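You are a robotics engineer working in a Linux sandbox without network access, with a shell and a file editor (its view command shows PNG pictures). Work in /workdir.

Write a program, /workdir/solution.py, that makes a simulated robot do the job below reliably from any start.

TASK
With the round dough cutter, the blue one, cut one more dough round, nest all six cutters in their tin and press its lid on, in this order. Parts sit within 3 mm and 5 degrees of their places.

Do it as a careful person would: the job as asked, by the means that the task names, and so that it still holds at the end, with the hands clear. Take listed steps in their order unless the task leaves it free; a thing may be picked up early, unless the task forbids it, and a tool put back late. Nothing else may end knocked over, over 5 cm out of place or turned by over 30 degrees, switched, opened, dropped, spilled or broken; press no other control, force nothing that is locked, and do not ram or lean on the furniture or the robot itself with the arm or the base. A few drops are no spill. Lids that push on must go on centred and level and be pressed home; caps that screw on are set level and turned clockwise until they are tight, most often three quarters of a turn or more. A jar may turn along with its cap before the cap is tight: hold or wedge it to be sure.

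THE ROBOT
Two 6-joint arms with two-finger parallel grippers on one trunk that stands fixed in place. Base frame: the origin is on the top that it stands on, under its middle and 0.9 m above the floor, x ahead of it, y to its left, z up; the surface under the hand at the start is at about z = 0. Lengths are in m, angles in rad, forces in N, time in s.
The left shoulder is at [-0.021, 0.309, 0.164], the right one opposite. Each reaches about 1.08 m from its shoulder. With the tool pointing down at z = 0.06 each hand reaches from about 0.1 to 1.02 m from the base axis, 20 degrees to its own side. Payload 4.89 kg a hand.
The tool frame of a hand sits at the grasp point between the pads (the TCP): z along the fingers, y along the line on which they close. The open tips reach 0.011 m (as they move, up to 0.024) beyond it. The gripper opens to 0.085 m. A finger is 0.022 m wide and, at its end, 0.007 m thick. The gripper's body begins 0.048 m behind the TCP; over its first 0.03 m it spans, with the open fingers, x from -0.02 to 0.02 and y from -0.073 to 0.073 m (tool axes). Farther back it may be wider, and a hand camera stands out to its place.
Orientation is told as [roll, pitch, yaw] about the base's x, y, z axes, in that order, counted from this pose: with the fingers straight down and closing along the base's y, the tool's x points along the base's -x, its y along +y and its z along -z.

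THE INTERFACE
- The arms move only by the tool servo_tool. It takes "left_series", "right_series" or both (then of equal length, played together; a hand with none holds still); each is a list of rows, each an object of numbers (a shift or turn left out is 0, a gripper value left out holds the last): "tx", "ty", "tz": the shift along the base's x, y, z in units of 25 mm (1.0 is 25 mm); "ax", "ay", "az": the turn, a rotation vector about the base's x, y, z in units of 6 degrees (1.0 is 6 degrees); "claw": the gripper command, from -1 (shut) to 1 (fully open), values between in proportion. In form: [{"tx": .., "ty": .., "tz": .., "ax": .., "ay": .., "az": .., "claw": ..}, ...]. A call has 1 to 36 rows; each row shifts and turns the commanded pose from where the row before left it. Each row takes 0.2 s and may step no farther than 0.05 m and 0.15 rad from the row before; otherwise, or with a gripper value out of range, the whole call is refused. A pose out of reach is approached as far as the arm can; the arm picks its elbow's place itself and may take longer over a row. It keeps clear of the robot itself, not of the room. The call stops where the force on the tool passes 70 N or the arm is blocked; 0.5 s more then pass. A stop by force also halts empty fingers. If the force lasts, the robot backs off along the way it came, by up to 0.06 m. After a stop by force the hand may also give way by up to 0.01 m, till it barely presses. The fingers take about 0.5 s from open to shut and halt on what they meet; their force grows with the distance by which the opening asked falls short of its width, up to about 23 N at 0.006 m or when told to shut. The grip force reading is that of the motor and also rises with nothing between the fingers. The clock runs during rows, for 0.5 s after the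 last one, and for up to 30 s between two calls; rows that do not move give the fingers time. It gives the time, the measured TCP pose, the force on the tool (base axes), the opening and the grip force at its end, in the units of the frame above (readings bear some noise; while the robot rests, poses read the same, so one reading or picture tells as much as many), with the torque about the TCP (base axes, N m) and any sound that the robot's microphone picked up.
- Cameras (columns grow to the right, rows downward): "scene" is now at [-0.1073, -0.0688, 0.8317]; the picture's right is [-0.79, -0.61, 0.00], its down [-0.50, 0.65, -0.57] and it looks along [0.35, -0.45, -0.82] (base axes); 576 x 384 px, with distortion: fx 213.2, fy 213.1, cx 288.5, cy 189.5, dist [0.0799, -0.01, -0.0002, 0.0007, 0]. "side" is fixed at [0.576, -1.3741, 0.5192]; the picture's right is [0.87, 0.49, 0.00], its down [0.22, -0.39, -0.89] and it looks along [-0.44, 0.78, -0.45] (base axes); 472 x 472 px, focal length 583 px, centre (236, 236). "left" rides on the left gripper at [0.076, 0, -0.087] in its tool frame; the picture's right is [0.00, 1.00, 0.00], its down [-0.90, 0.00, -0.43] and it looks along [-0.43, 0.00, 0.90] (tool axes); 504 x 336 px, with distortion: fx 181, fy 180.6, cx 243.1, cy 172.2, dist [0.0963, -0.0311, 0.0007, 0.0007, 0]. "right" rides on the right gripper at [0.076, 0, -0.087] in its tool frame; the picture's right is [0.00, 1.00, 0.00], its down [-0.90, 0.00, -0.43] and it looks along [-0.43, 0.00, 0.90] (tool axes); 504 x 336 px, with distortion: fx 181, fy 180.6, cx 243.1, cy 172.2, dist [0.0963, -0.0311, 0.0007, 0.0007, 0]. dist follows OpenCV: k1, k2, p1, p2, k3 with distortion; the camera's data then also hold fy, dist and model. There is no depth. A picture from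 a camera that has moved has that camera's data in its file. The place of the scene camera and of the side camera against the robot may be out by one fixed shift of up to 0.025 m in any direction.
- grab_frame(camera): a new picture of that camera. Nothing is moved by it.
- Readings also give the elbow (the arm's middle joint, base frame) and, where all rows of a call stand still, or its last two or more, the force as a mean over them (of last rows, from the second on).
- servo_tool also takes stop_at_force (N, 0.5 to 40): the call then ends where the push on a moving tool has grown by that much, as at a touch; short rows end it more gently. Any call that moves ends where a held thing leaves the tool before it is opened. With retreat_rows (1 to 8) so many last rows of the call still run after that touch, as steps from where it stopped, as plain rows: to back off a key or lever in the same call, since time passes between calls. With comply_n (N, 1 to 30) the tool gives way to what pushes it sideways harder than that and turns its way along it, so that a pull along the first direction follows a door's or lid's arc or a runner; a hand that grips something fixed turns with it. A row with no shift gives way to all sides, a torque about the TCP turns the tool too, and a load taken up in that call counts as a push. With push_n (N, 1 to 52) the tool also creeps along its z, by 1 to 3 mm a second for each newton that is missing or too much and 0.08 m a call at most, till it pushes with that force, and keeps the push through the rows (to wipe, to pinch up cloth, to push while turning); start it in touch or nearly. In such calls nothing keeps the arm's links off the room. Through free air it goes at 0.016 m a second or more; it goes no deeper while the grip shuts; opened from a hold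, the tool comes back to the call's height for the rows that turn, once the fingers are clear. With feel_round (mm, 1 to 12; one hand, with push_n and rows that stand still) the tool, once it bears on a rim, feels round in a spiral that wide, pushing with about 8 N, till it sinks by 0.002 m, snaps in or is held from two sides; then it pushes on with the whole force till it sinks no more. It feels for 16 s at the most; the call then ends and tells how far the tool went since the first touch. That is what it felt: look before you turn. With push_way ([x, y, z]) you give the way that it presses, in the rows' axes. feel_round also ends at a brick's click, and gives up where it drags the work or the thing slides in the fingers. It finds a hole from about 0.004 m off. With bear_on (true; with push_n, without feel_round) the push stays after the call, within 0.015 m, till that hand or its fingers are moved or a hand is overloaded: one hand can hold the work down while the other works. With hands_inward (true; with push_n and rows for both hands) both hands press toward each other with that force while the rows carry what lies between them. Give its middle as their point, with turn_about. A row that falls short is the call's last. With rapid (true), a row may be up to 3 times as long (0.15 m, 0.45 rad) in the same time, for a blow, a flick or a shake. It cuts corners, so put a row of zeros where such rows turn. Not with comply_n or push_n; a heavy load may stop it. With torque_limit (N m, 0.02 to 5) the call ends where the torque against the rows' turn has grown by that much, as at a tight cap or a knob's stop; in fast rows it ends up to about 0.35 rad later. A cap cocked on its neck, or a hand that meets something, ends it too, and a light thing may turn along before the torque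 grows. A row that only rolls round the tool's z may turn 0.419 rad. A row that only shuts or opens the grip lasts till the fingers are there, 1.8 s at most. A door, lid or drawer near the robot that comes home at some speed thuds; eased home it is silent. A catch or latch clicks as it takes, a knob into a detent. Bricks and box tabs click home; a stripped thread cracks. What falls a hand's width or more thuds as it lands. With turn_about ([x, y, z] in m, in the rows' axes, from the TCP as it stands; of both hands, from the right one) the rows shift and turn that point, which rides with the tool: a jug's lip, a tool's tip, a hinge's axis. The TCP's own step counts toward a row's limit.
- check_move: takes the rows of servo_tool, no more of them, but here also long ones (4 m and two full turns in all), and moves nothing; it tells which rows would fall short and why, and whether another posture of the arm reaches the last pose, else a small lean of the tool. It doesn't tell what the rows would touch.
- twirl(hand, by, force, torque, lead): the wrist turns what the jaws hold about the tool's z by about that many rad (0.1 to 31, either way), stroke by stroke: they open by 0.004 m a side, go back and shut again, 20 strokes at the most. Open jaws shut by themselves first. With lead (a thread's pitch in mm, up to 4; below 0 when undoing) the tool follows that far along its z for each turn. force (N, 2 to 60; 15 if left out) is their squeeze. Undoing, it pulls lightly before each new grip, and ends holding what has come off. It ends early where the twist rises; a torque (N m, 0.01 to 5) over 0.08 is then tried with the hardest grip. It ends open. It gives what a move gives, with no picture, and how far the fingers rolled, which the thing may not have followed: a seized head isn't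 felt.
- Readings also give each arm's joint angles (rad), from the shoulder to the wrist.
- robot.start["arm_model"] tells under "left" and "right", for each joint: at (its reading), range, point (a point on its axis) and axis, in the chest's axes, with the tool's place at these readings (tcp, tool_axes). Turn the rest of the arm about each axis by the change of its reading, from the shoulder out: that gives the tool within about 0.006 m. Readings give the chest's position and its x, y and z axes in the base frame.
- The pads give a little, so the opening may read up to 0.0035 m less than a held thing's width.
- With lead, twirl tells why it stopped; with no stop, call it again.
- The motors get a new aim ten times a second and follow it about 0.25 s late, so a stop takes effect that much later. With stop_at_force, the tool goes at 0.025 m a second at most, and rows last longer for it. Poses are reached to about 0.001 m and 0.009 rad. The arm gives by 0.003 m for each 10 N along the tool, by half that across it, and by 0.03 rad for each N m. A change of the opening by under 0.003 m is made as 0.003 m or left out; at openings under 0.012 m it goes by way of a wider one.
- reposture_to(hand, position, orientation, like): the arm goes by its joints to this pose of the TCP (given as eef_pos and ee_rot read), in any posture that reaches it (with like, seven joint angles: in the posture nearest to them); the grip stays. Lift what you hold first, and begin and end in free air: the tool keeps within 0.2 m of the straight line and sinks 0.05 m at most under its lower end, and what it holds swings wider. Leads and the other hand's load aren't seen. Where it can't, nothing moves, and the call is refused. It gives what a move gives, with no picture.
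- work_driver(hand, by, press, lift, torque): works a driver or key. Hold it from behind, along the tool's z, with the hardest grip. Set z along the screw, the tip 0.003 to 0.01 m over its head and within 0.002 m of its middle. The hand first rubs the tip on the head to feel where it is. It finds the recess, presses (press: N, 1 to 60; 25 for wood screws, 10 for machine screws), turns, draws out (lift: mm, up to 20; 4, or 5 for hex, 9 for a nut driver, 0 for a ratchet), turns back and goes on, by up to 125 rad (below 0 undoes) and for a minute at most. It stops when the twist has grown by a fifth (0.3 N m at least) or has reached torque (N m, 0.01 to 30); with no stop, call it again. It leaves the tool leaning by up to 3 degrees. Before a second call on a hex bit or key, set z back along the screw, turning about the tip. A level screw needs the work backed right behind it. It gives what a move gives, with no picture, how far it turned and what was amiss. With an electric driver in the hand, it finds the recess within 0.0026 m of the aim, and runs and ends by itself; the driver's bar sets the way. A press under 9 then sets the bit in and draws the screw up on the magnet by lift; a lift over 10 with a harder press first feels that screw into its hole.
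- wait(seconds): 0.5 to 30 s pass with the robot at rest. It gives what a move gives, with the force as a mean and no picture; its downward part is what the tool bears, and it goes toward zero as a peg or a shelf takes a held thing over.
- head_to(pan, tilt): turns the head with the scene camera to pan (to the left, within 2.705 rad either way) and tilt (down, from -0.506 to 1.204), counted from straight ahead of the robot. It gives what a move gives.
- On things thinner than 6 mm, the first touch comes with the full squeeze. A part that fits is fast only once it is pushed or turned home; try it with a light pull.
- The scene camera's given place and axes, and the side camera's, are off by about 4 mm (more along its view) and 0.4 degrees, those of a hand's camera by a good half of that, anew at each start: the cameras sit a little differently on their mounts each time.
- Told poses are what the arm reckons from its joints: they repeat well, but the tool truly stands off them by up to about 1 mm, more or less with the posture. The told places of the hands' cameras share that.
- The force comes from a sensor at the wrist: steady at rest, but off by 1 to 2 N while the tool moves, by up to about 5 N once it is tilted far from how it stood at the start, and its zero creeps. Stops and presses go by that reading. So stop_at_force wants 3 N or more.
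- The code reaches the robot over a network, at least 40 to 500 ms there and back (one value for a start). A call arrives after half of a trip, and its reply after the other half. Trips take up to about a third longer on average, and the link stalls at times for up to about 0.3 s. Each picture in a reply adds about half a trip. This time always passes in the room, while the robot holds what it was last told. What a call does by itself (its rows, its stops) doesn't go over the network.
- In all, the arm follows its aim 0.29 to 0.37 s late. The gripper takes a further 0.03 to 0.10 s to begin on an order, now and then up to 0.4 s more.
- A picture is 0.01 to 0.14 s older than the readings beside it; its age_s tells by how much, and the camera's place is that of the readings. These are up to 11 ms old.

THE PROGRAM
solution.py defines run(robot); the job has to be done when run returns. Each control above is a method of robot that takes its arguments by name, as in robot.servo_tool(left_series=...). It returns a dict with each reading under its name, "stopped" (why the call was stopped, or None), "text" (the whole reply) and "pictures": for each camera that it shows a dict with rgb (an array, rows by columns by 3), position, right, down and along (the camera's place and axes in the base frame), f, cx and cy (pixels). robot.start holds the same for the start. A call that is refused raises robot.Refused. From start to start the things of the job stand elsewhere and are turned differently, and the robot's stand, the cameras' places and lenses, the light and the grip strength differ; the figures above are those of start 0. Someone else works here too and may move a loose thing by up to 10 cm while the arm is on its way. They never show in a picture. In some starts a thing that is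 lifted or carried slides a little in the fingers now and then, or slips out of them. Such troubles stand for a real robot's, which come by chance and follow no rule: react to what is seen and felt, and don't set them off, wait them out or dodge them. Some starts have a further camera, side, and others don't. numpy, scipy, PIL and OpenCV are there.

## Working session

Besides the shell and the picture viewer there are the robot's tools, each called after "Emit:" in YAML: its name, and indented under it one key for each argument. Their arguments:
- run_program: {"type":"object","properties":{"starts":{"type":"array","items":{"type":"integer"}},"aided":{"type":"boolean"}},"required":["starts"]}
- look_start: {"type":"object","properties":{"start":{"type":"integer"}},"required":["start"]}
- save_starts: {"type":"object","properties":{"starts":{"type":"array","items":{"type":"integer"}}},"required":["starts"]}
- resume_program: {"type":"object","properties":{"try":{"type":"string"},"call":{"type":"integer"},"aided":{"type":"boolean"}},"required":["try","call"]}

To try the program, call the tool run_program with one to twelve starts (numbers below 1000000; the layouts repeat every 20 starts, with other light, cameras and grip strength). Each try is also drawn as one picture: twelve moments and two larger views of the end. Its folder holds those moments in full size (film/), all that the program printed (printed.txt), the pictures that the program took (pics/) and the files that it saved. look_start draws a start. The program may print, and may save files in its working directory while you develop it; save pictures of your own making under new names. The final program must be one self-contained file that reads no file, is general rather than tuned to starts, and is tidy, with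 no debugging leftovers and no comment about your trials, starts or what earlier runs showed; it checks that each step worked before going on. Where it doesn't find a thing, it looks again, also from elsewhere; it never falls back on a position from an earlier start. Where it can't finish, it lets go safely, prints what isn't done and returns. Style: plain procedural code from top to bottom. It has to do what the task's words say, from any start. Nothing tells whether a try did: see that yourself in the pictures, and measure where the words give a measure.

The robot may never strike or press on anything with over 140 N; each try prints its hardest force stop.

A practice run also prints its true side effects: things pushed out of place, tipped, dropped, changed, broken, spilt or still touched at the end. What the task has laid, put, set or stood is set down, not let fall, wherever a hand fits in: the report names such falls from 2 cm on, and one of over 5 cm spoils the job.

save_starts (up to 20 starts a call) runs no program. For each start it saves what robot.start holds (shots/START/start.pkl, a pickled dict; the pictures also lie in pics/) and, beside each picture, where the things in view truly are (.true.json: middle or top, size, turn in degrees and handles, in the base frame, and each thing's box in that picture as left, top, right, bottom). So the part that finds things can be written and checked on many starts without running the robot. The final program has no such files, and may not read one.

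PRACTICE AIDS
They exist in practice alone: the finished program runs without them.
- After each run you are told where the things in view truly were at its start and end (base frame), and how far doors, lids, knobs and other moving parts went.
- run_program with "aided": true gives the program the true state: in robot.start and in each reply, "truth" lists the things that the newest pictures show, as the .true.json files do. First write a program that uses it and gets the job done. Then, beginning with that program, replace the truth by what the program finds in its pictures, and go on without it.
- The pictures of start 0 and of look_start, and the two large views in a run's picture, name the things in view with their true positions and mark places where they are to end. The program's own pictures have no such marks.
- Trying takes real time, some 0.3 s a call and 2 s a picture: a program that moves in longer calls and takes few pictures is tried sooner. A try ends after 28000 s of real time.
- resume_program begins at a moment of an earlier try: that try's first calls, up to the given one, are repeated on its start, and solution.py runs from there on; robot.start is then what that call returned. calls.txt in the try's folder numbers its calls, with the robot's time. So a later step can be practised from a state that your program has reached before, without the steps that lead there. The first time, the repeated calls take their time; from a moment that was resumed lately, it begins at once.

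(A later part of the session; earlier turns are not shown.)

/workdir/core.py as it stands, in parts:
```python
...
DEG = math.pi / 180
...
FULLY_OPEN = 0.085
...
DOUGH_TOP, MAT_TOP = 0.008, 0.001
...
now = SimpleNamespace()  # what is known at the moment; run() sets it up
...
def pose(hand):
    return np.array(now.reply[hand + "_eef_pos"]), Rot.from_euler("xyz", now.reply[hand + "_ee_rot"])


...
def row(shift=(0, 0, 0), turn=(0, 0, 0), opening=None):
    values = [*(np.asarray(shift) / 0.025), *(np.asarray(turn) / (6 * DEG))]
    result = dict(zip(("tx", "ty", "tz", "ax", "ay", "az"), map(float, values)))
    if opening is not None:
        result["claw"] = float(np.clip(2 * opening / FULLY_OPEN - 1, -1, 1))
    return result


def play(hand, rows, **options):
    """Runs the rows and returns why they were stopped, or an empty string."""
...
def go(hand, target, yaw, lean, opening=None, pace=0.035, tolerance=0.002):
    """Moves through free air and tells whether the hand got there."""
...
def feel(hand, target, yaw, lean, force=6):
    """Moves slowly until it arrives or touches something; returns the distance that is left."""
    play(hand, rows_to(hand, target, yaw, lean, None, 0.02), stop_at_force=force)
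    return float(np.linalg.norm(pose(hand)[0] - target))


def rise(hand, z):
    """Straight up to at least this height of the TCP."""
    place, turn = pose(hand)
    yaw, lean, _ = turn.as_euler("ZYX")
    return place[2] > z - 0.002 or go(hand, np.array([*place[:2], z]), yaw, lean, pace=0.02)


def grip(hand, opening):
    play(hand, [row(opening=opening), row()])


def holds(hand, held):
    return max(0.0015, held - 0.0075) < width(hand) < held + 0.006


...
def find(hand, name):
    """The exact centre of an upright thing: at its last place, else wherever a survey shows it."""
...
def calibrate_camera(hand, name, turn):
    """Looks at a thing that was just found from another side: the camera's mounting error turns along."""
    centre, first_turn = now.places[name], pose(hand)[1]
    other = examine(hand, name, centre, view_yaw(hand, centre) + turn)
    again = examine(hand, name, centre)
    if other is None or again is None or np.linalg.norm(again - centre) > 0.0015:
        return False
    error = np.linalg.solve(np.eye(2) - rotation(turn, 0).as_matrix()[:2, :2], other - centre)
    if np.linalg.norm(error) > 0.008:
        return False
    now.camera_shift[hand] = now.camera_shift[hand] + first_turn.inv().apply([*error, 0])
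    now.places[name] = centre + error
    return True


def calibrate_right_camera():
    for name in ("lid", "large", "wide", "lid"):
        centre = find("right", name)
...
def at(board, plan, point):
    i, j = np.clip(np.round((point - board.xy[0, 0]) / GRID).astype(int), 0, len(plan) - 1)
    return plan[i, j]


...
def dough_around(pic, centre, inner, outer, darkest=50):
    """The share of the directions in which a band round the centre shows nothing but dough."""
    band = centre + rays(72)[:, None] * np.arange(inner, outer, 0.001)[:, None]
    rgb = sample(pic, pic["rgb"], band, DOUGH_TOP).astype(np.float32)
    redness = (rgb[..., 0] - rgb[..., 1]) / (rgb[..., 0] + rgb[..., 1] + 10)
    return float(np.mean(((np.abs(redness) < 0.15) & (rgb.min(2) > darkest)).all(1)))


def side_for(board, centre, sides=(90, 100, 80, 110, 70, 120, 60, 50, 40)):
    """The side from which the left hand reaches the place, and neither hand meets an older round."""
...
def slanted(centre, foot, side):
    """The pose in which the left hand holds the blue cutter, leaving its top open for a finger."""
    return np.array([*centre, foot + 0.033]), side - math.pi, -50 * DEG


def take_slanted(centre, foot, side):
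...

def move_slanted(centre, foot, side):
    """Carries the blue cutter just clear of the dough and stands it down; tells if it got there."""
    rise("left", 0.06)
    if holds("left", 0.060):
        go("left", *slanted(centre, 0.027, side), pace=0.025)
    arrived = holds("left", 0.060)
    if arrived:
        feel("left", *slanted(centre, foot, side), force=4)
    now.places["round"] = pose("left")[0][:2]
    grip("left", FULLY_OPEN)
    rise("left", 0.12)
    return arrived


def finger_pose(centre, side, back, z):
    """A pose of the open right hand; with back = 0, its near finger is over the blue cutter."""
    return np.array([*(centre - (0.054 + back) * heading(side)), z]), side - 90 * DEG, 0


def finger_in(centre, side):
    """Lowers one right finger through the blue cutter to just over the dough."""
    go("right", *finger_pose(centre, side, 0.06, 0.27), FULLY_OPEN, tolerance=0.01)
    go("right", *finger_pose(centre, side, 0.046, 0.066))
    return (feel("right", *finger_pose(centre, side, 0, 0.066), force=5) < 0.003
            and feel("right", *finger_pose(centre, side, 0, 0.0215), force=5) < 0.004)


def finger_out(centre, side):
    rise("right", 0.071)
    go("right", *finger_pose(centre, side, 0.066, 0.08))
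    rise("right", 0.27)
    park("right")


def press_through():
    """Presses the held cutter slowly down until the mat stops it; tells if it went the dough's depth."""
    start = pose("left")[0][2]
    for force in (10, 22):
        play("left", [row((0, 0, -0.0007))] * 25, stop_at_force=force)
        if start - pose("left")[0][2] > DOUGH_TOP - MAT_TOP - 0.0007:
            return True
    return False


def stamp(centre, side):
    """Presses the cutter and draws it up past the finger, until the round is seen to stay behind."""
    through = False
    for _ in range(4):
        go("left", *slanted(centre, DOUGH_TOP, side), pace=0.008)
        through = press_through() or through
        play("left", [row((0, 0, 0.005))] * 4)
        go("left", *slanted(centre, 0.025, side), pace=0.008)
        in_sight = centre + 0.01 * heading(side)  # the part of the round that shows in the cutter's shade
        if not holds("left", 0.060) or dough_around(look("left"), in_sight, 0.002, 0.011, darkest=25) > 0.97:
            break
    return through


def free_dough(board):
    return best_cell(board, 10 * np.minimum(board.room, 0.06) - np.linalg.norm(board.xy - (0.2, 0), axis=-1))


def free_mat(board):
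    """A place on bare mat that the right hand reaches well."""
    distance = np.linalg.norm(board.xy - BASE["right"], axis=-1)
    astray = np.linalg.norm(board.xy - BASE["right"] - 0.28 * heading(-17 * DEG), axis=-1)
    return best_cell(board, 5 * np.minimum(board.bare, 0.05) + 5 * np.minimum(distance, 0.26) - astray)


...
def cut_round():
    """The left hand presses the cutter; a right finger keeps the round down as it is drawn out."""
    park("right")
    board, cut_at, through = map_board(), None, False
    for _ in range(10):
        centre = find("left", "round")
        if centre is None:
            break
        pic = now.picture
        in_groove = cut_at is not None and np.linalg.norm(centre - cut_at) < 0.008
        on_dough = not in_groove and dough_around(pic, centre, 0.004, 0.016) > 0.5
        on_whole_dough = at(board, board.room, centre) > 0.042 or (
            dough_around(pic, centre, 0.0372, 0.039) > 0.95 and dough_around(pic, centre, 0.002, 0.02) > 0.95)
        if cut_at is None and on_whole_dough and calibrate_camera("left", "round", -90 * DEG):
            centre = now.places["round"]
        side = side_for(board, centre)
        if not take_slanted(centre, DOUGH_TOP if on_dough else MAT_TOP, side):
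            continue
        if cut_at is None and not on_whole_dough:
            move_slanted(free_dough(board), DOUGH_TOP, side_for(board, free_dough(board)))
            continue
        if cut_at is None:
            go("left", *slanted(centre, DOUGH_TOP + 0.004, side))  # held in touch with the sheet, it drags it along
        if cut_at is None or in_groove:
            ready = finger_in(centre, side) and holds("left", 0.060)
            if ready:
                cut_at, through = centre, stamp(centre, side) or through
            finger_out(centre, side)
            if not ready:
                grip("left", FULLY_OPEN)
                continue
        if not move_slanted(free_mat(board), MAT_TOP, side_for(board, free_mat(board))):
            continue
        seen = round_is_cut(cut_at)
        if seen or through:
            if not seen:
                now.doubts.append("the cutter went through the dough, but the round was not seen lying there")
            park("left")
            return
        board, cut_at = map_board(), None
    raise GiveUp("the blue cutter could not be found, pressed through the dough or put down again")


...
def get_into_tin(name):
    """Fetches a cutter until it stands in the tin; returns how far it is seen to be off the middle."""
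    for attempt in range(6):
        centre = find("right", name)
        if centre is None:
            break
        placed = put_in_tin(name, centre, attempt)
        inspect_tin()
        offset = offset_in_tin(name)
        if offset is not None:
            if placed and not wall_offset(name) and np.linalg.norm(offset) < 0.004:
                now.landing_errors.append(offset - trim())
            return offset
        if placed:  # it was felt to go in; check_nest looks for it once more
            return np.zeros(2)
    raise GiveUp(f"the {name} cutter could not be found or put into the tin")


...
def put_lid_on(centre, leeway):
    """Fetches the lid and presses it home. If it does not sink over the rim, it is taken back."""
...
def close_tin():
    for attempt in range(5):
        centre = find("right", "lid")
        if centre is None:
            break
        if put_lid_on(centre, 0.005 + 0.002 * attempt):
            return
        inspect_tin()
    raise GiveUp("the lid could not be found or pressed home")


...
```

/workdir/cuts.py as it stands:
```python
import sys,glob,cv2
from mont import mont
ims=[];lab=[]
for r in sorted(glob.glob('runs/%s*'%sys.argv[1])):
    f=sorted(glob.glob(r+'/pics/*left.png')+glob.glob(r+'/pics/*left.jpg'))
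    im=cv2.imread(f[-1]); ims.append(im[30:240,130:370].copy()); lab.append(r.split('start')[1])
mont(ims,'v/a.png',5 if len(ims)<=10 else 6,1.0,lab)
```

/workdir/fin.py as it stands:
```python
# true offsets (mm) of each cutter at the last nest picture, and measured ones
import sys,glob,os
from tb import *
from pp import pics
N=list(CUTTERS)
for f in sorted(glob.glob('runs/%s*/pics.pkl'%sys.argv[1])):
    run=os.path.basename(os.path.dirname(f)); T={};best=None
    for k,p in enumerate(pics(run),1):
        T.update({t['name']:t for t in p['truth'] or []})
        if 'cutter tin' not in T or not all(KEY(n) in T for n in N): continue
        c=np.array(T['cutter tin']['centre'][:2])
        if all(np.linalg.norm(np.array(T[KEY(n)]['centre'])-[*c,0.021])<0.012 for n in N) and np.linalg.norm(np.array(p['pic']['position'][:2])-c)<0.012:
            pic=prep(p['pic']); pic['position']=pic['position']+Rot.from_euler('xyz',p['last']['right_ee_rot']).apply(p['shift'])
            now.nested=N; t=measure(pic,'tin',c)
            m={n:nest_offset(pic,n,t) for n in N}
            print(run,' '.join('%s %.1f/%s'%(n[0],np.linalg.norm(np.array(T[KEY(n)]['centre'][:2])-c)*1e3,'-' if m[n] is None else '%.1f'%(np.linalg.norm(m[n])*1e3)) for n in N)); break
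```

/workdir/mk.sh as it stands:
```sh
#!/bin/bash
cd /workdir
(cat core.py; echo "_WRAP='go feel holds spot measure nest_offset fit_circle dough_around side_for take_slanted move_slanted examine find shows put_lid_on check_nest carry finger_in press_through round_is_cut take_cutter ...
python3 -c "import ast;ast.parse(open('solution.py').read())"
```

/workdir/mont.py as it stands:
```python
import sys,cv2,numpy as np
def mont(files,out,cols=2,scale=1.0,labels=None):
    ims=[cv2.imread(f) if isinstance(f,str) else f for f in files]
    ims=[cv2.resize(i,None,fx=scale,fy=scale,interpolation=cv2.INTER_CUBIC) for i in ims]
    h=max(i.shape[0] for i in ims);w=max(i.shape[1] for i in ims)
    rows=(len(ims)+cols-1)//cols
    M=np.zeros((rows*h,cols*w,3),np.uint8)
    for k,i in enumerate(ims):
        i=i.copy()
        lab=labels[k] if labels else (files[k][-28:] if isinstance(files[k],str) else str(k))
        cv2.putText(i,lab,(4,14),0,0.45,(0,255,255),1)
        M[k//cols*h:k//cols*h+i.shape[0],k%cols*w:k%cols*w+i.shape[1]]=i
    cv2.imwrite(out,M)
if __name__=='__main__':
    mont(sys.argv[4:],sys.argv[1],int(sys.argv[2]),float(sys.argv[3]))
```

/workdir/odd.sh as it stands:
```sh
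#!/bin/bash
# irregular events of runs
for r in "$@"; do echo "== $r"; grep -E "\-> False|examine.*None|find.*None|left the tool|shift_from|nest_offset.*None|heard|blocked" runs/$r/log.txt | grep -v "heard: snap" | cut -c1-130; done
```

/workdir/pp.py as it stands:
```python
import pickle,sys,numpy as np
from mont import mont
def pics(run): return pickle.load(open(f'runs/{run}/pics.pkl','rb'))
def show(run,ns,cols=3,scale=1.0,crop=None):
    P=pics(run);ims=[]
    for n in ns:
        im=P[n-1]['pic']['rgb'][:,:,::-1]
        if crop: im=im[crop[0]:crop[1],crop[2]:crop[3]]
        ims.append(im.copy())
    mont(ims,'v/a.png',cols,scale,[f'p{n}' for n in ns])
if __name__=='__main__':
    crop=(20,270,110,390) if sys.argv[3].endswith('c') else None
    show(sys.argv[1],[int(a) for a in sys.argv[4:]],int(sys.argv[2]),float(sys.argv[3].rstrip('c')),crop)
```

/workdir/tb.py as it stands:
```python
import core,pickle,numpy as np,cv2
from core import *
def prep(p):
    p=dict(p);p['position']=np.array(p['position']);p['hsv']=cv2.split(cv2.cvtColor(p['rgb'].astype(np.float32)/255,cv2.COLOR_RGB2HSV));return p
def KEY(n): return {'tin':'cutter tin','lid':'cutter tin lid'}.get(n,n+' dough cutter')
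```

```bash
cd /workdir; ./odd.sh $(cd runs; ls -d 064*) | grep -v "go left" | cut -c1-115; python3 fin.py 064; python3 cuts.py 064; python3 - <<'E'
from pp import pics
for k,p in enumerate(pics('064_start424')[:14],1):
    T={t['name']:t for t in p['truth']}
    print(k,p['call'],T.get('dough sheet',{}).get('centre'),T.get('round dough cutter',{}).get('centre'))
E
```

```text
== 064_start402
[220 c130 p34] shift_from_inside wide [-0.0007, 0.0016] [0.1824, -0.5874] -> None 
== 064_start403
[159 c103 p30] shift_from_inside wide [-0.0024, -0.0006] [0.1928, -0.6753] -> None 
[269 c194 p54] put_lid_on [0.0401, -1.0181] 0.0050 -> False 
[289 c210 p58] STOP stopped in row 14 (right hand): the held thing left the tool; the commanded pose is now the mea
[294 c212 p58] holds right 0.0275 -> False w 0.0
[294 c212 p58] carry 0.0275 -> False 
[297 c214 p58] put_lid_on [0.0417, -1.0183] 0.0070 -> False 
[312 c228 p63] STOP stopped in row 7 (right hand): the held thing left the tool; the commanded pose is now the meas
[315 c229 p63] holds right 0.0275 -> False w 0.0
[315 c229 p63] carry 0.0275 -> False 
[318 c231 p63] put_lid_on [0.1099, -0.9463] 0.0090 -> False 
[320 c236 p66] examine right lid [0.1938, -0.6729] -> None 
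== 064_start408
[234 c164 p52] shift_from_above large [0.0021, 0.0006] [0.1869, -0.6758] -> None 
== 064_start424
[180 c123 p34] shift_from_inside wide [-0.0008, -0.0021] [0.1855, -0.6711] -> None 
== 064_start425
[62 c28 p8] press_through -> False 
[196 c100 p29] shift_from_inside wide [0.0025, 0.0009] [0.1884, -0.6748] -> None 
[315 c179 p51] shift_from_above large [0.0018, 0.0] [0.1884, -0.6749] -> None 
== 064_start427
[172 c87 p27] shift_from_inside giant [0.0013, -0.0013] [0.1884, -0.6754] -> None 
[234 c130 p39] shift_from_outside tiny [0.0012, -0.0015] [0.1883, -0.6747] -> None 
== 064_start430
[158 c85 p25] shift_from_inside giant [0.0015, 0.0007] [0.1831, -0.6827] -> None 
[193 c112 p32] shift_from_inside wide [0.0016, -0.0004] [0.1835, -0.6832] -> None 
== 064_start431
[201 c108 p29] shift_from_inside wide [0.0007, -0.0016] [0.1881, -0.6763] -> None 
[220 c121 p31] shift_from_inside wide [-0.0002, -0.0017] [0.1884, -0.6753] -> None 
[342 c203 p55] STOP stopped in row 13 (right hand): the held thing left the tool; the commanded pose is now the mea
[347 c204 p55] holds right 0.0275 -> False w 0.0
[347 c204 p55] carry 0.0275 -> False 
[350 c206 p55] put_lid_on [0.0959, -1.0704] 0.0050 -> False 
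[354 c211 p58] examine right lid [0.1877, -0.6752] -> None 
064_start402 g 1.4/1.4 w 1.0/0.4 t 1.0/0.6 s 1.0/0.7 r 0.0/0.5 l 1.4/1.2
064_start403 g 1.4/1.0 w 1.0/1.1 t 1.0/1.1 s 1.4/0.7 r 0.0/0.5 l 1.0/0.5
064_start408 g 1.4/1.0 w 1.0/0.4 t 0.0/0.5 s 0.0/0.6 r 0.0/0.2 l 2.2/2.1
064_start424 g 1.0/1.4 w 1.4/1.0 t 1.0/0.8 s 1.4/0.6 r 0.0/0.6 l 0.0/0.6
064_start425 g 1.4/1.3 w 1.0/0.7 t 0.0/0.5 s 2.2/1.2 r 1.4/0.6 l 1.0/1.7
064_start427 g 1.0/1.0 w 1.0/0.5 t 0.0/0.4 s 0.0/0.3 r 1.0/0.5 l 1.4/1.0
064_start430 g 1.4/1.1 w 1.0/0.7 t 1.0/0.2 s 0.0/1.1 r 1.0/1.3 l 1.0/0.6
064_start431 g 0.0/0.3 w 0.0/0.1 t 1.0/0.8 s 1.0/0.7 r 1.0/0.2 l 0.0/0.2
1 4 [0.389, -0.266, 0.004] [0.216, -0.194, 0.018]
2 7 [0.389, -0.266, 0.004] [0.216, -0.194, 0.018]
3 8 [0.389, -0.266, 0.004] [0.216, -0.194, 0.018]
4 13 [0.389, -0.266, 0.004] [0.216, -0.194, 0.018]
5 23 [0.389, -0.266, 0.004] [0.324, -0.174, 0.025]
6 24 [0.389, -0.266, 0.004] [0.324, -0.174, 0.025]
7 26 [0.389, -0.266, 0.004] [0.324, -0.174, 0.025]
8 27 [0.389, -0.266, 0.004] [0.324, -0.174, 0.025]
9 29 [0.389, -0.266, 0.004] [0.324, -0.174, 0.025]
10 30 [0.389, -0.266, 0.004] [0.324, -0.174, 0.025]
11 35 [0.389, -0.266, 0.004] [0.324, -0.174, 0.025]
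12 48 [0.401, -0.262, 0.005] [0.323, -0.174, 0.042]
13 60 [0.401, -0.262, 0.005] [0.329, -0.502, 0.018]
14 64 [0.401, -0.262, 0.005] [0.329, -0.502, 0.018]
```

View /workdir/v/a.png

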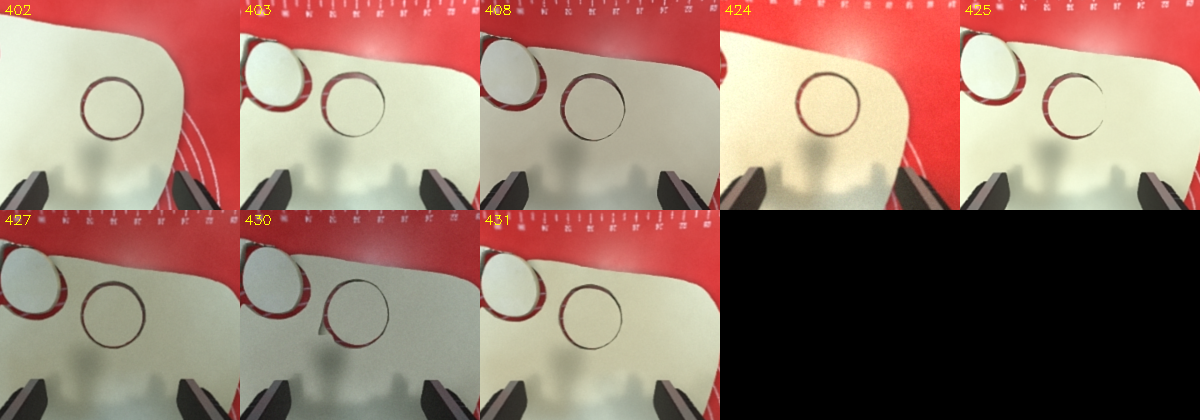

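```bash
cd /workdir; grep -v -E "fit_circle|spot|measure" runs/064_start403/log.txt | awk -F'[][ ]' '$2>245' | cut -c1-135; grep -v -E "fit_circle|spot|measure" runs/064_start424/log.txt | awk -F'[][ ]' '$2>45 && $2<92' | cut -c1-135; python3 - <<'E'
from pp import *
show('064_start403',[58,59,63,64,66,67],3,0.8)
for r,ks in (('064_start403',range(54,70)),('064_start431',range(55,61))):
  P=pics(r)
  for k in ks:
    if k>len(P): break
    T={t['name']:t for t in P[k-1]['truth']}; l=T.get('cutter tin lid',{}); print(r[-3:],k,l.get('centre'),l.get('tilt'),end='; ')
E
```

```text
[247 c182 p54] feel right [0.0401, -1.0181, 0.0409] -3.1749 0.0000 -> 0.0007 F [-0.3, -0.3, 0.1] z 0.0409
[248 c183 p54] holds right 0.0275 -> True w 0.0275
[248 c183 p54] take_lid [0.0401, -1.0181] -3.1749 0.0000 -> True 
[250 c184 p54] holds right 0.0275 -> True w 0.0275
[256 c188 p54] holds right 0.0275 -> True w 0.0272
[256 c188 p54] carry 0.0275 -> True 
[256 c189 p54] STOP stopped in row 2 (right hand): the force on the tool changed by as much as was asked; the commanded pose now l
[258 c189 p54] feel right [0.1922, -0.6748, 0.0649] -2.6630 0.0000 -> 0.0161 F [-0.1, -0.6, 0.3] z 0.081
[258 c189 p54] holds right 0.0275 -> True w 0.0275
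[259 c190 p54] holds right 0.0275 -> True w 0.0275
[262 c191 p54] holds right 0.0275 -> True w 0.0275
[262 c191 p54] carry 0.0275 -> True 
[262 c192 p54] STOP stopped in row 3 (right hand): the force on the tool changed by as much as was asked; the commanded pose now l
[266 c192 p54] feel right [0.0401, -1.0181, 0.0409] -3.1749 0.0000 -> 0.0043 F [-1.1, -0.9, 1.0] z 0.0452
[269 c194 p54] put_lid_on [0.0401, -1.0181] 0.0050 -> False 
[272 c197 p56] examine right tin [0.1927, -0.6755] -> [0.1931, -0.6745] 
[272 c197 p56] find right tin -> [0.1931, -0.6745] 
[275 c200 p58] examine right lid [0.0405, -1.0179] -> [0.0417, -1.0183] 
[275 c200 p58] find right lid -> [0.0417, -1.0183] 
[280 c203 p58] feel right [0.0417, -1.0183, 0.0409] -3.1721 0.0000 -> 0.0004 F [-0.6, 0.0, 0.1] z 0.0406
[281 c204 p58] holds right 0.0275 -> True w 0.0275
[281 c204 p58] take_lid [0.0417, -1.0183] -3.1721 0.0000 -> True 
[282 c205 p58] holds right 0.0275 -> True w 0.0275
[287 c207 p58] holds right 0.0275 -> True w 0.0265
[287 c207 p58] carry 0.0275 -> True 
[287 c208 p58] STOP stopped in row 1 (right hand): the force on the tool changed by as much as was asked; the commanded pose now l
[288 c208 p58] feel right [0.1926, -0.6739, 0.0649] -2.6602 0.0000 -> 0.0301 F [-0.3, -0.6, -0.5] z 0.095
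[288 c208 p58] holds right 0.0275 -> True w 0.0265
[289 c209 p58] holds right 0.0275 -> True w 0.0265
[294 c212 p58] holds right 0.0275 -> False w 0.0
[294 c212 p58] carry 0.0275 -> False 
[297 c214 p58] put_lid_on [0.0417, -1.0183] 0.0070 -> False 
[300 c217 p60] examine right tin [0.1931, -0.6745] -> [0.194, -0.6733] 
[300 c217 p60] find right tin -> [0.194, -0.6733] 
[304 c222 p63] examine right lid [0.0417, -1.0179] -> [0.1099, -0.9463] 
[304 c222 p63] find right lid -> [0.1099, -0.9463] 
[309 c225 p63] feel right [0.1099, -0.9463, 0.0409] -3.0471 0.0000 -> 0.0002 F [-0.3, -0.8, 0.8] z 0.0409
[310 c226 p63] holds right 0.0275 -> True w 0.0275
[310 c226 p63] take_lid [0.1099, -0.9463] -3.0471 0.0000 -> True 
[312 c227 p63] holds right 0.0275 -> True w 0.0275
[315 c229 p63] holds right 0.0275 -> False w 0.0
[315 c229 p63] carry 0.0275 -> False 
[318 c231 p63] put_lid_on [0.1099, -0.9463] 0.0090 -> False 
[319 c234 p65] examine right tin [0.194, -0.6733] -> [0.1942, -0.6734] 
[319 c234 p65] find right tin -> [0.1942, -0.6734] 
[320 c236 p66] examine right lid [0.1938, -0.6729] -> None 
[328 c243 p69] examine right lid [0.1759, -0.827] -> [0.1757, -0.8263] 
[328 c243 p69] find right lid -> [0.1757, -0.8263] 
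[334 c247 p69] feel right [0.1757, -0.8263, 0.0409] -2.8642 0.0000 -> 0.0007 F [-0.8, -1.0, 0.0] z 0.0405
[335 c248 p69] holds right 0.0275 -> True w 0.0275
[335 c248 p69] take_lid [0.1757, -0.8263] -2.8642 0.0000 -> True 
[336 c249 p69] holds right 0.0275 -> True w 0.0275
[339 c251 p69] holds right 0.0275 -> True w 0.0275
[339 c251 p69] carry 0.0275 -> True 
[339 c252 p69] STOP stopped in row 2 (right hand): the force on the tool changed by as much as was asked; the commanded pose now l
[341 c252 p69] feel right [0.1937, -0.6728, 0.0649] -2.6551 0.0000 -> 0.0110 F [-0.5, -1.0, 1.0] z 0.0759
[341 c252 p69] holds right 0.0275 -> True w 0.0275
[346 c255 p69] heard: snap
[348 c255 p69] press_home -> True 
[352 c258 p69] put_lid_on [0.1757, -0.8263] 0.0110 -> True 
[47 c35 p11] shows round [0.3224, -0.173] 0.0250 -> True 
[49 c36 p11] feel left [0.3224, -0.173, 0.041] -1.5708 -0.8727 -> 0.0005 F [0.8, 2.0, 1.4] z 0.0406
[51 c37 p11] holds left 0.0600 -> True w 0.0605
[51 c37 p11] take_slanted [0.3224, -0.173] 0.0080 1.5708 -> True 
[64 c42 p11] feel right [0.3224, -0.227, 0.066] 0.0000 0 -> 0.0014 F [0.2, -0.2, 0.1] z 0.0649
[67 c43 p11] feel right [0.3224, -0.227, 0.0215] 0.0000 0 -> 0.0007 F [0.1, -0.1, 0.0] z 0.0222
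[67 c43 p11] finger_in [0.3224, -0.173] 1.5708 -> True 
[67 c43 p11] holds left 0.0600 -> True w 0.0605
[68 c45 p11] STOP stopped in row 18 (left hand): the force on the tool changed by as much as was asked; the commanded pose now l
[72 c45 p11] press_through -> True 
[74 c47 p11] holds left 0.0600 -> True w 0.0605
[74 c48 p12] dough_around [0.3224, -0.163] 0.0020 0.0110 -> 1.0000 
[88 c54 p12] side_for [0.328, -0.502] -> 1.3963 
[88 c54 p12] holds left 0.0600 -> True w 0.0605
[91 c55 p12] holds left 0.0600 -> True w 0.0605
403 54 [0.039, -1.018, 0.019] 0; 403 55 [0.041, -1.018, 0.019] 0; 403 56 [0.041, -1.018, 0.019] 0; 403 57 [0.041, -1.018, 0.019] 0; 403 58 [0.041, -1.018, 0.019] 0; 403 59 [0.109, -0.946, 0.019] 0; 403 60 [0.109, -0.946, 0.019] 0; 403 61 [0.109, -0.946, 0.019] 0; 403 62 [0.109, -0.946, 0.019] 0; 403 63 [0.109, -0.946, 0.019] 0; 403 64 [0.175, -0.826, 0.019] 0; 403 65 [0.175, -0.826, 0.019] 0; 403 66 [0.175, -0.826, 0.019] 0; 403 67 [0.175, -0.826, 0.019] 0; 403 68 [0.175, -0.826, 0.019] 0; 403 69 [0.175, -0.826, 0.019] 0; 431 55 [0.096, -1.07, 0.019] 0; 431 56 [0.182, -0.826, 0.019] 0; 431 57 [0.182, -0.826, 0.019] 0; 431 58 [0.182, -0.826, 0.019] 0; 431 59 [0.182, -0.826, 0.019] 0; 431 60 [0.182, -0.826, 0.019] 0; 
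```

View /workdir/v/a.png

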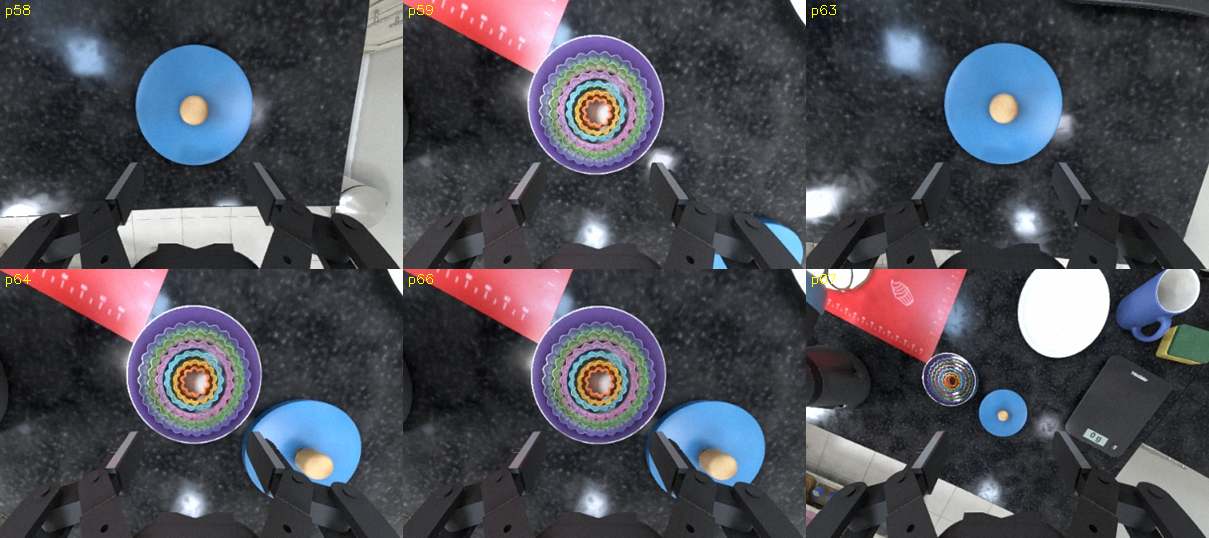

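```bash
cd /workdir; cat > probe.py <<'E'
def _S(tag):
    r=now.robot.grab_frame(camera='left'); T={t['name']:t for t in r['truth']}
    s,k=T.get('dough sheet',{}),T.get('round dough cutter',{})
    print(tag,s.get('centre'),k.get('foot_top_z'),now.reply['left_force'],np.round(now.reply['right_joint angles'][:2],2))
def _probe(robot):
    now.robot, now.reply, now.camera_shift = robot, robot.start, {'left': np.zeros(3), 'right': np.zeros(3)}
    centre,side=np.array([0.3224,-0.173]),math.pi/2
    _S('0')
    go("left", *slanted(centre, DOUGH_TOP + 0.004, side)); _S('lift')
    go("right", *finger_pose(centre, side, 0.06, 0.27), FULLY_OPEN, tolerance=0.01); _S('swing')
    go("right", *finger_pose(centre, side, 0.046, 0.066)); _S('down')
    feel("right", *finger_pose(centre, side, 0, 0.066), force=5); _S('over')
    feel("right", *finger_pose(centre, side, 0, 0.0215), force=5); _S('in')
    go("left", *slanted(centre, DOUGH_TOP, side), pace=0.008); _S('touch')
    press_through(); _S('press')
    play("left", [row((0, 0, 0.005))] * 4); _S('up')
_run=_probe
E
./mk.sh probe.py
```

```text
(no output)
```

Emit:
resume_program:
  try: "064_start424"
  call: 37
  aided: true

```text
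start 424: the program ran to its end; ended at 78 s after 19 calls; force stops 0; side effects: cutter is still touched; dough sheet is still touched; picture: runs/065_start424/film.png
truly, at the start (base frame, m): round dough cutter middle [0.216, -0.194, 0.018], turned 94.0 degrees; dough sheet middle [0.389, -0.266, 0.004]; cutter tin middle [0.185, -0.669, 0.022], turned -91.0 degrees; giant dough cutter middle [-0.028, -0.695, 0.017], turned 175.0 degrees; wide dough cutter middle [0.162, -0.815, 0.017], turned -90.0 degrees; large dough cutter middle [0.275, -0.875, 0.017], turned -33.0 degrees; small dough cutter middle [0.3, -0.771, 0.017], turned -51.0 degrees; tiny dough cutter middle [0.335, -0.691, 0.017], turned 141.0 degrees; cutter tin lid middle [0.012, -0.942, 0.019], turned 80.0 degrees; rolling pin middle [0.43, 0.19, 0.028], turned 2.0 degrees; serving plate middle [0.45, -0.83, 0.01], turned -90.0 degrees; mug middle [0.51, -0.985, 0.048], turned -150.0 degrees; silicone baking mat middle [0.45, -0.25, 0.0], its own corners [[0.199, 0.1, 0.0], [0.199, -0.6, 0.0], [0.702, -0.6, 0.0], [0.702, 0.1, 0.0]], 99% lying open; kitchen scale middle [0.32, -1.07, 0.009], turned -90.0 degrees; kitchen scale tare button middle [0.234, -1.125, 0.019], slid to -0.0 (shut 0.0, open 0.002); measuring jug middle [0.64, -0.815, 0.073], turned -120.0 degrees
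truly, at the end (base frame, m): round dough cutter middle [0.324, -0.174, 0.037], turned 92.0 degrees; dough sheet middle [0.408, -0.258, 0.005]; cutter tin middle [0.185, -0.669, 0.022], turned -91.0 degrees; giant dough cutter middle [-0.028, -0.695, 0.017], turned 175.0 degrees; wide dough cutter middle [0.162, -0.815, 0.017], turned -90.0 degrees; large dough cutter middle [0.275, -0.875, 0.017], turned -33.0 degrees; small dough cutter middle [0.3, -0.771, 0.017], turned -51.0 degrees; tiny dough cutter middle [0.335, -0.691, 0.017], turned 141.0 degrees; cutter tin lid middle [0.012, -0.942, 0.019], turned 80.0 degrees; dough round middle [0.292, -0.287, 0.006]; dough scrap middle [0.268, -0.327, 0.004]; dough round middle [0.297, -0.348, 0.005]; silicone baking mat middle [0.462, -0.246, 0.0], its own corners [[0.232, 0.095, 0.0], [0.196, -0.577, 0.0], [0.699, -0.602, 0.0], [0.704, 0.098, 0.0]], 96% lying open; rolling pin middle [0.43, 0.19, 0.028], turned 2.0 degrees; artificial mandarin plant middle [0.568, -0.517, 0.119], turned -41.0 degrees
truly, parts that move: kitchen scale tare button slides from 0 (shut) to 2 (open) mm: -0 at the start, -0 to -0 on the way, -0 at the end
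0 [0.401, -0.264, 0.005] [0.008, 0.042] [-2.5, 1.2, 4.2] [-2.66 -0.14]
lift [0.401, -0.264, 0.005] [0.011, 0.045] [1.0, 2.0, 0.1] [-2.66 -0.14]
swing [0.401, -0.264, 0.005] [0.011, 0.046] [1.2, 2.3, 0.4] [ 0.   -0.57]
down [0.401, -0.264, 0.005] [0.011, 0.046] [1.1, 1.7, 0.3] [ 0.04 -0.29]
over [0.401, -0.264, 0.005] [0.011, 0.046] [0.9, 2.4, 0.5] [ 0.22 -0.2 ]
in [0.401, -0.264, 0.005] [0.011, 0.046] [1.0, 2.1, 0.1] [ 0.21 -0.06]
touch [0.401, -0.264, 0.005] [0.008, 0.043] [0.8, 1.5, 1.3] [ 0.21 -0.06]
press [0.408, -0.258, 0.005] [0.0, 0.034] [0.8, 1.7, 2.1] [ 0.2  -0.06]
up [0.408, -0.258, 0.005] [0.018, 0.056] [0.6, 2.0, 0.2] [ 0.2  -0.06]
```

```bash
cd /workdir; python3 - <<'E'
s=open('core.py').read()
def rep(a,b):
    global s
    assert s.count(a)==1,a
    s=s.replace(a,b)
def between(a,b,new):
    global s
    i=s.index(a); j=s.index(b,i); s=s[:i]+new+s[j:]
between('def move_slanted','def finger_pose','''def carry_slanted(centre, foot, side):
    """Carries the blue cutter just clear of the dough and lowers it; tells if it is still held."""
    rise("left", 0.06)
    if holds("left", 0.060):
        go("left", *slanted(centre, 0.027, side), pace=0.025)
    if holds("left", 0.060):
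        feel("left", *slanted(centre, foot, side), force=4)
    now.places["round"] = pose("left")[0][:2]
    return holds("left", 0.060)


def leave_slanted():
    grip("left", FULLY_OPEN)
    rise("left", 0.12)


''')
rep('''                return True
    grip("left", FULLY_OPEN)
    rise("left", 0.12)
    return False
''','''                return True
    leave_slanted()
    return False
''')
between('def press_through','def stamp','''def press_through():
    """Presses the held cutter slowly down until the mat stops it; tells if it sank into the dough."""
    start = pose("left")[0][2]
    for force in (10, 22):
        play("left", [row((0, 0, -0.0007))] * 25, stop_at_force=force)
        depth = start - pose("left")[0][2]
        if depth > DOUGH_TOP - MAT_TOP - 0.0007:
            break
    return depth > 0.004


''')
rep('''def free_dough(board):
''','''def free_dough(board):
    """A place with whole dough far round it, for the sheet may creep under the cutter."""
''')
between('        pic = now.picture\n        in_groove','        seen = round_is_cut','''        in_groove = cut_at is not None and np.linalg.norm(centre - cut_at) < 0.008
        on_dough = not in_groove and (at(board, board.room, centre) > 0.02
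                                      or dough_around(now.picture, centre, 0.004, 0.016) > 0.5)
        if cut_at is None and on_dough and calibrate_camera("left", "round", -90 * DEG):
            centre = now.places["round"]
        side = side_for(board, centre)
        if not take_slanted(centre, DOUGH_TOP if on_dough else MAT_TOP, side):
            continue
        if cut_at is None:  # one that comes from the mat is first stood on the dough and taken afresh
            centre, side = free_dough(board), side_for(board, free_dough(board))
            if not carry_slanted(centre, DOUGH_TOP + (0.004 if on_dough else 0), side) or not on_dough:
                leave_slanted()
                continue
        if cut_at is None or in_groove:
            ready = finger_in(centre, side) and holds("left", 0.060)
            if ready:
                cut_at, through = centre, stamp(centre, side) or through
            finger_out(centre, side)
            if not ready:
                leave_slanted()
                continue
        put_aside = carry_slanted(free_mat(board), MAT_TOP, side_for(board, free_mat(board)))
        leave_slanted()
        if not put_aside:
            continue
''')
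rep('''    for attempt in range(5):
        centre = find("right", "lid")''','''    for attempt in range(8):
        centre = find("right", "lid")''')
rep('put_lid_on(centre, 0.005 + 0.002 * attempt)','put_lid_on(centre, 0.006 + 0.002 * min(attempt, 3))')
rep('''    for attempt in range(6):
        centre = find("right", name)''','''    for attempt in range(8):
        centre = find("right", name)''')
open('core.py','w').write(s)
E
sed -i 's/move_slanted/carry_slanted/' mk.sh; ./mk.sh; sed -n '/^def cut_round/,/^# ---/p' core.py; grep -h -B3 -A1 "press_home" runs/0[3-6]*/log.txt | grep "feel right" | awk '{print $(NF-6)}' | sort | uniq -c | tr '\n' ' '
```

```text
def cut_round():
    """The left hand presses the cutter; a right finger keeps the round down as it is drawn out."""
    park("right")
    board, cut_at, through = map_board(), None, False
    for _ in range(10):
        centre = find("left", "round")
        if centre is None:
            break
        in_groove = cut_at is not None and np.linalg.norm(centre - cut_at) < 0.008
        on_dough = not in_groove and (at(board, board.room, centre) > 0.02
                                      or dough_around(now.picture, centre, 0.004, 0.016) > 0.5)
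        if cut_at is None and on_dough and calibrate_camera("left", "round", -90 * DEG):
            centre = now.places["round"]
        side = side_for(board, centre)
        if not take_slanted(centre, DOUGH_TOP if on_dough else MAT_TOP, side):
            continue
        if cut_at is None:  # one that comes from the mat is first stood on the dough and taken afresh
            centre, side = free_dough(board), side_for(board, free_dough(board))
            if not carry_slanted(centre, DOUGH_TOP + (0.004 if on_dough else 0), side) or not on_dough:
                leave_slanted()
                continue
        if cut_at is None or in_groove:
            ready = finger_in(centre, side) and holds("left", 0.060)
            if ready:
                cut_at, through = centre, stamp(centre, side) or through
            finger_out(centre, side)
            if not ready:
                leave_slanted()
                continue
        put_aside = carry_slanted(free_mat(board), MAT_TOP, side_for(board, free_mat(board)))
        leave_slanted()
        if not put_aside:
            continue
        seen = round_is_cut(cut_at)
        if seen or through:
            if not seen:
                now.doubts.append("the cutter went through the dough, but the round was not seen lying there")
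            park("left")
            return
        board, cut_at = map_board(), None
    raise GiveUp("the blue cutter could not be found, pressed through the dough or put down again")


# ---------------------------------------------------------------- nesting
      1 0.0099       1 0.0103       1 0.0106       1 0.0107       2 0.0110       2 0.0111       5 0.0112       2 0.0113       4 0.0114       2 0.0115       4 0.0116       2 0.0117       1 0.0118       1 0.0119       1 0.0120       1 0.0121 
```

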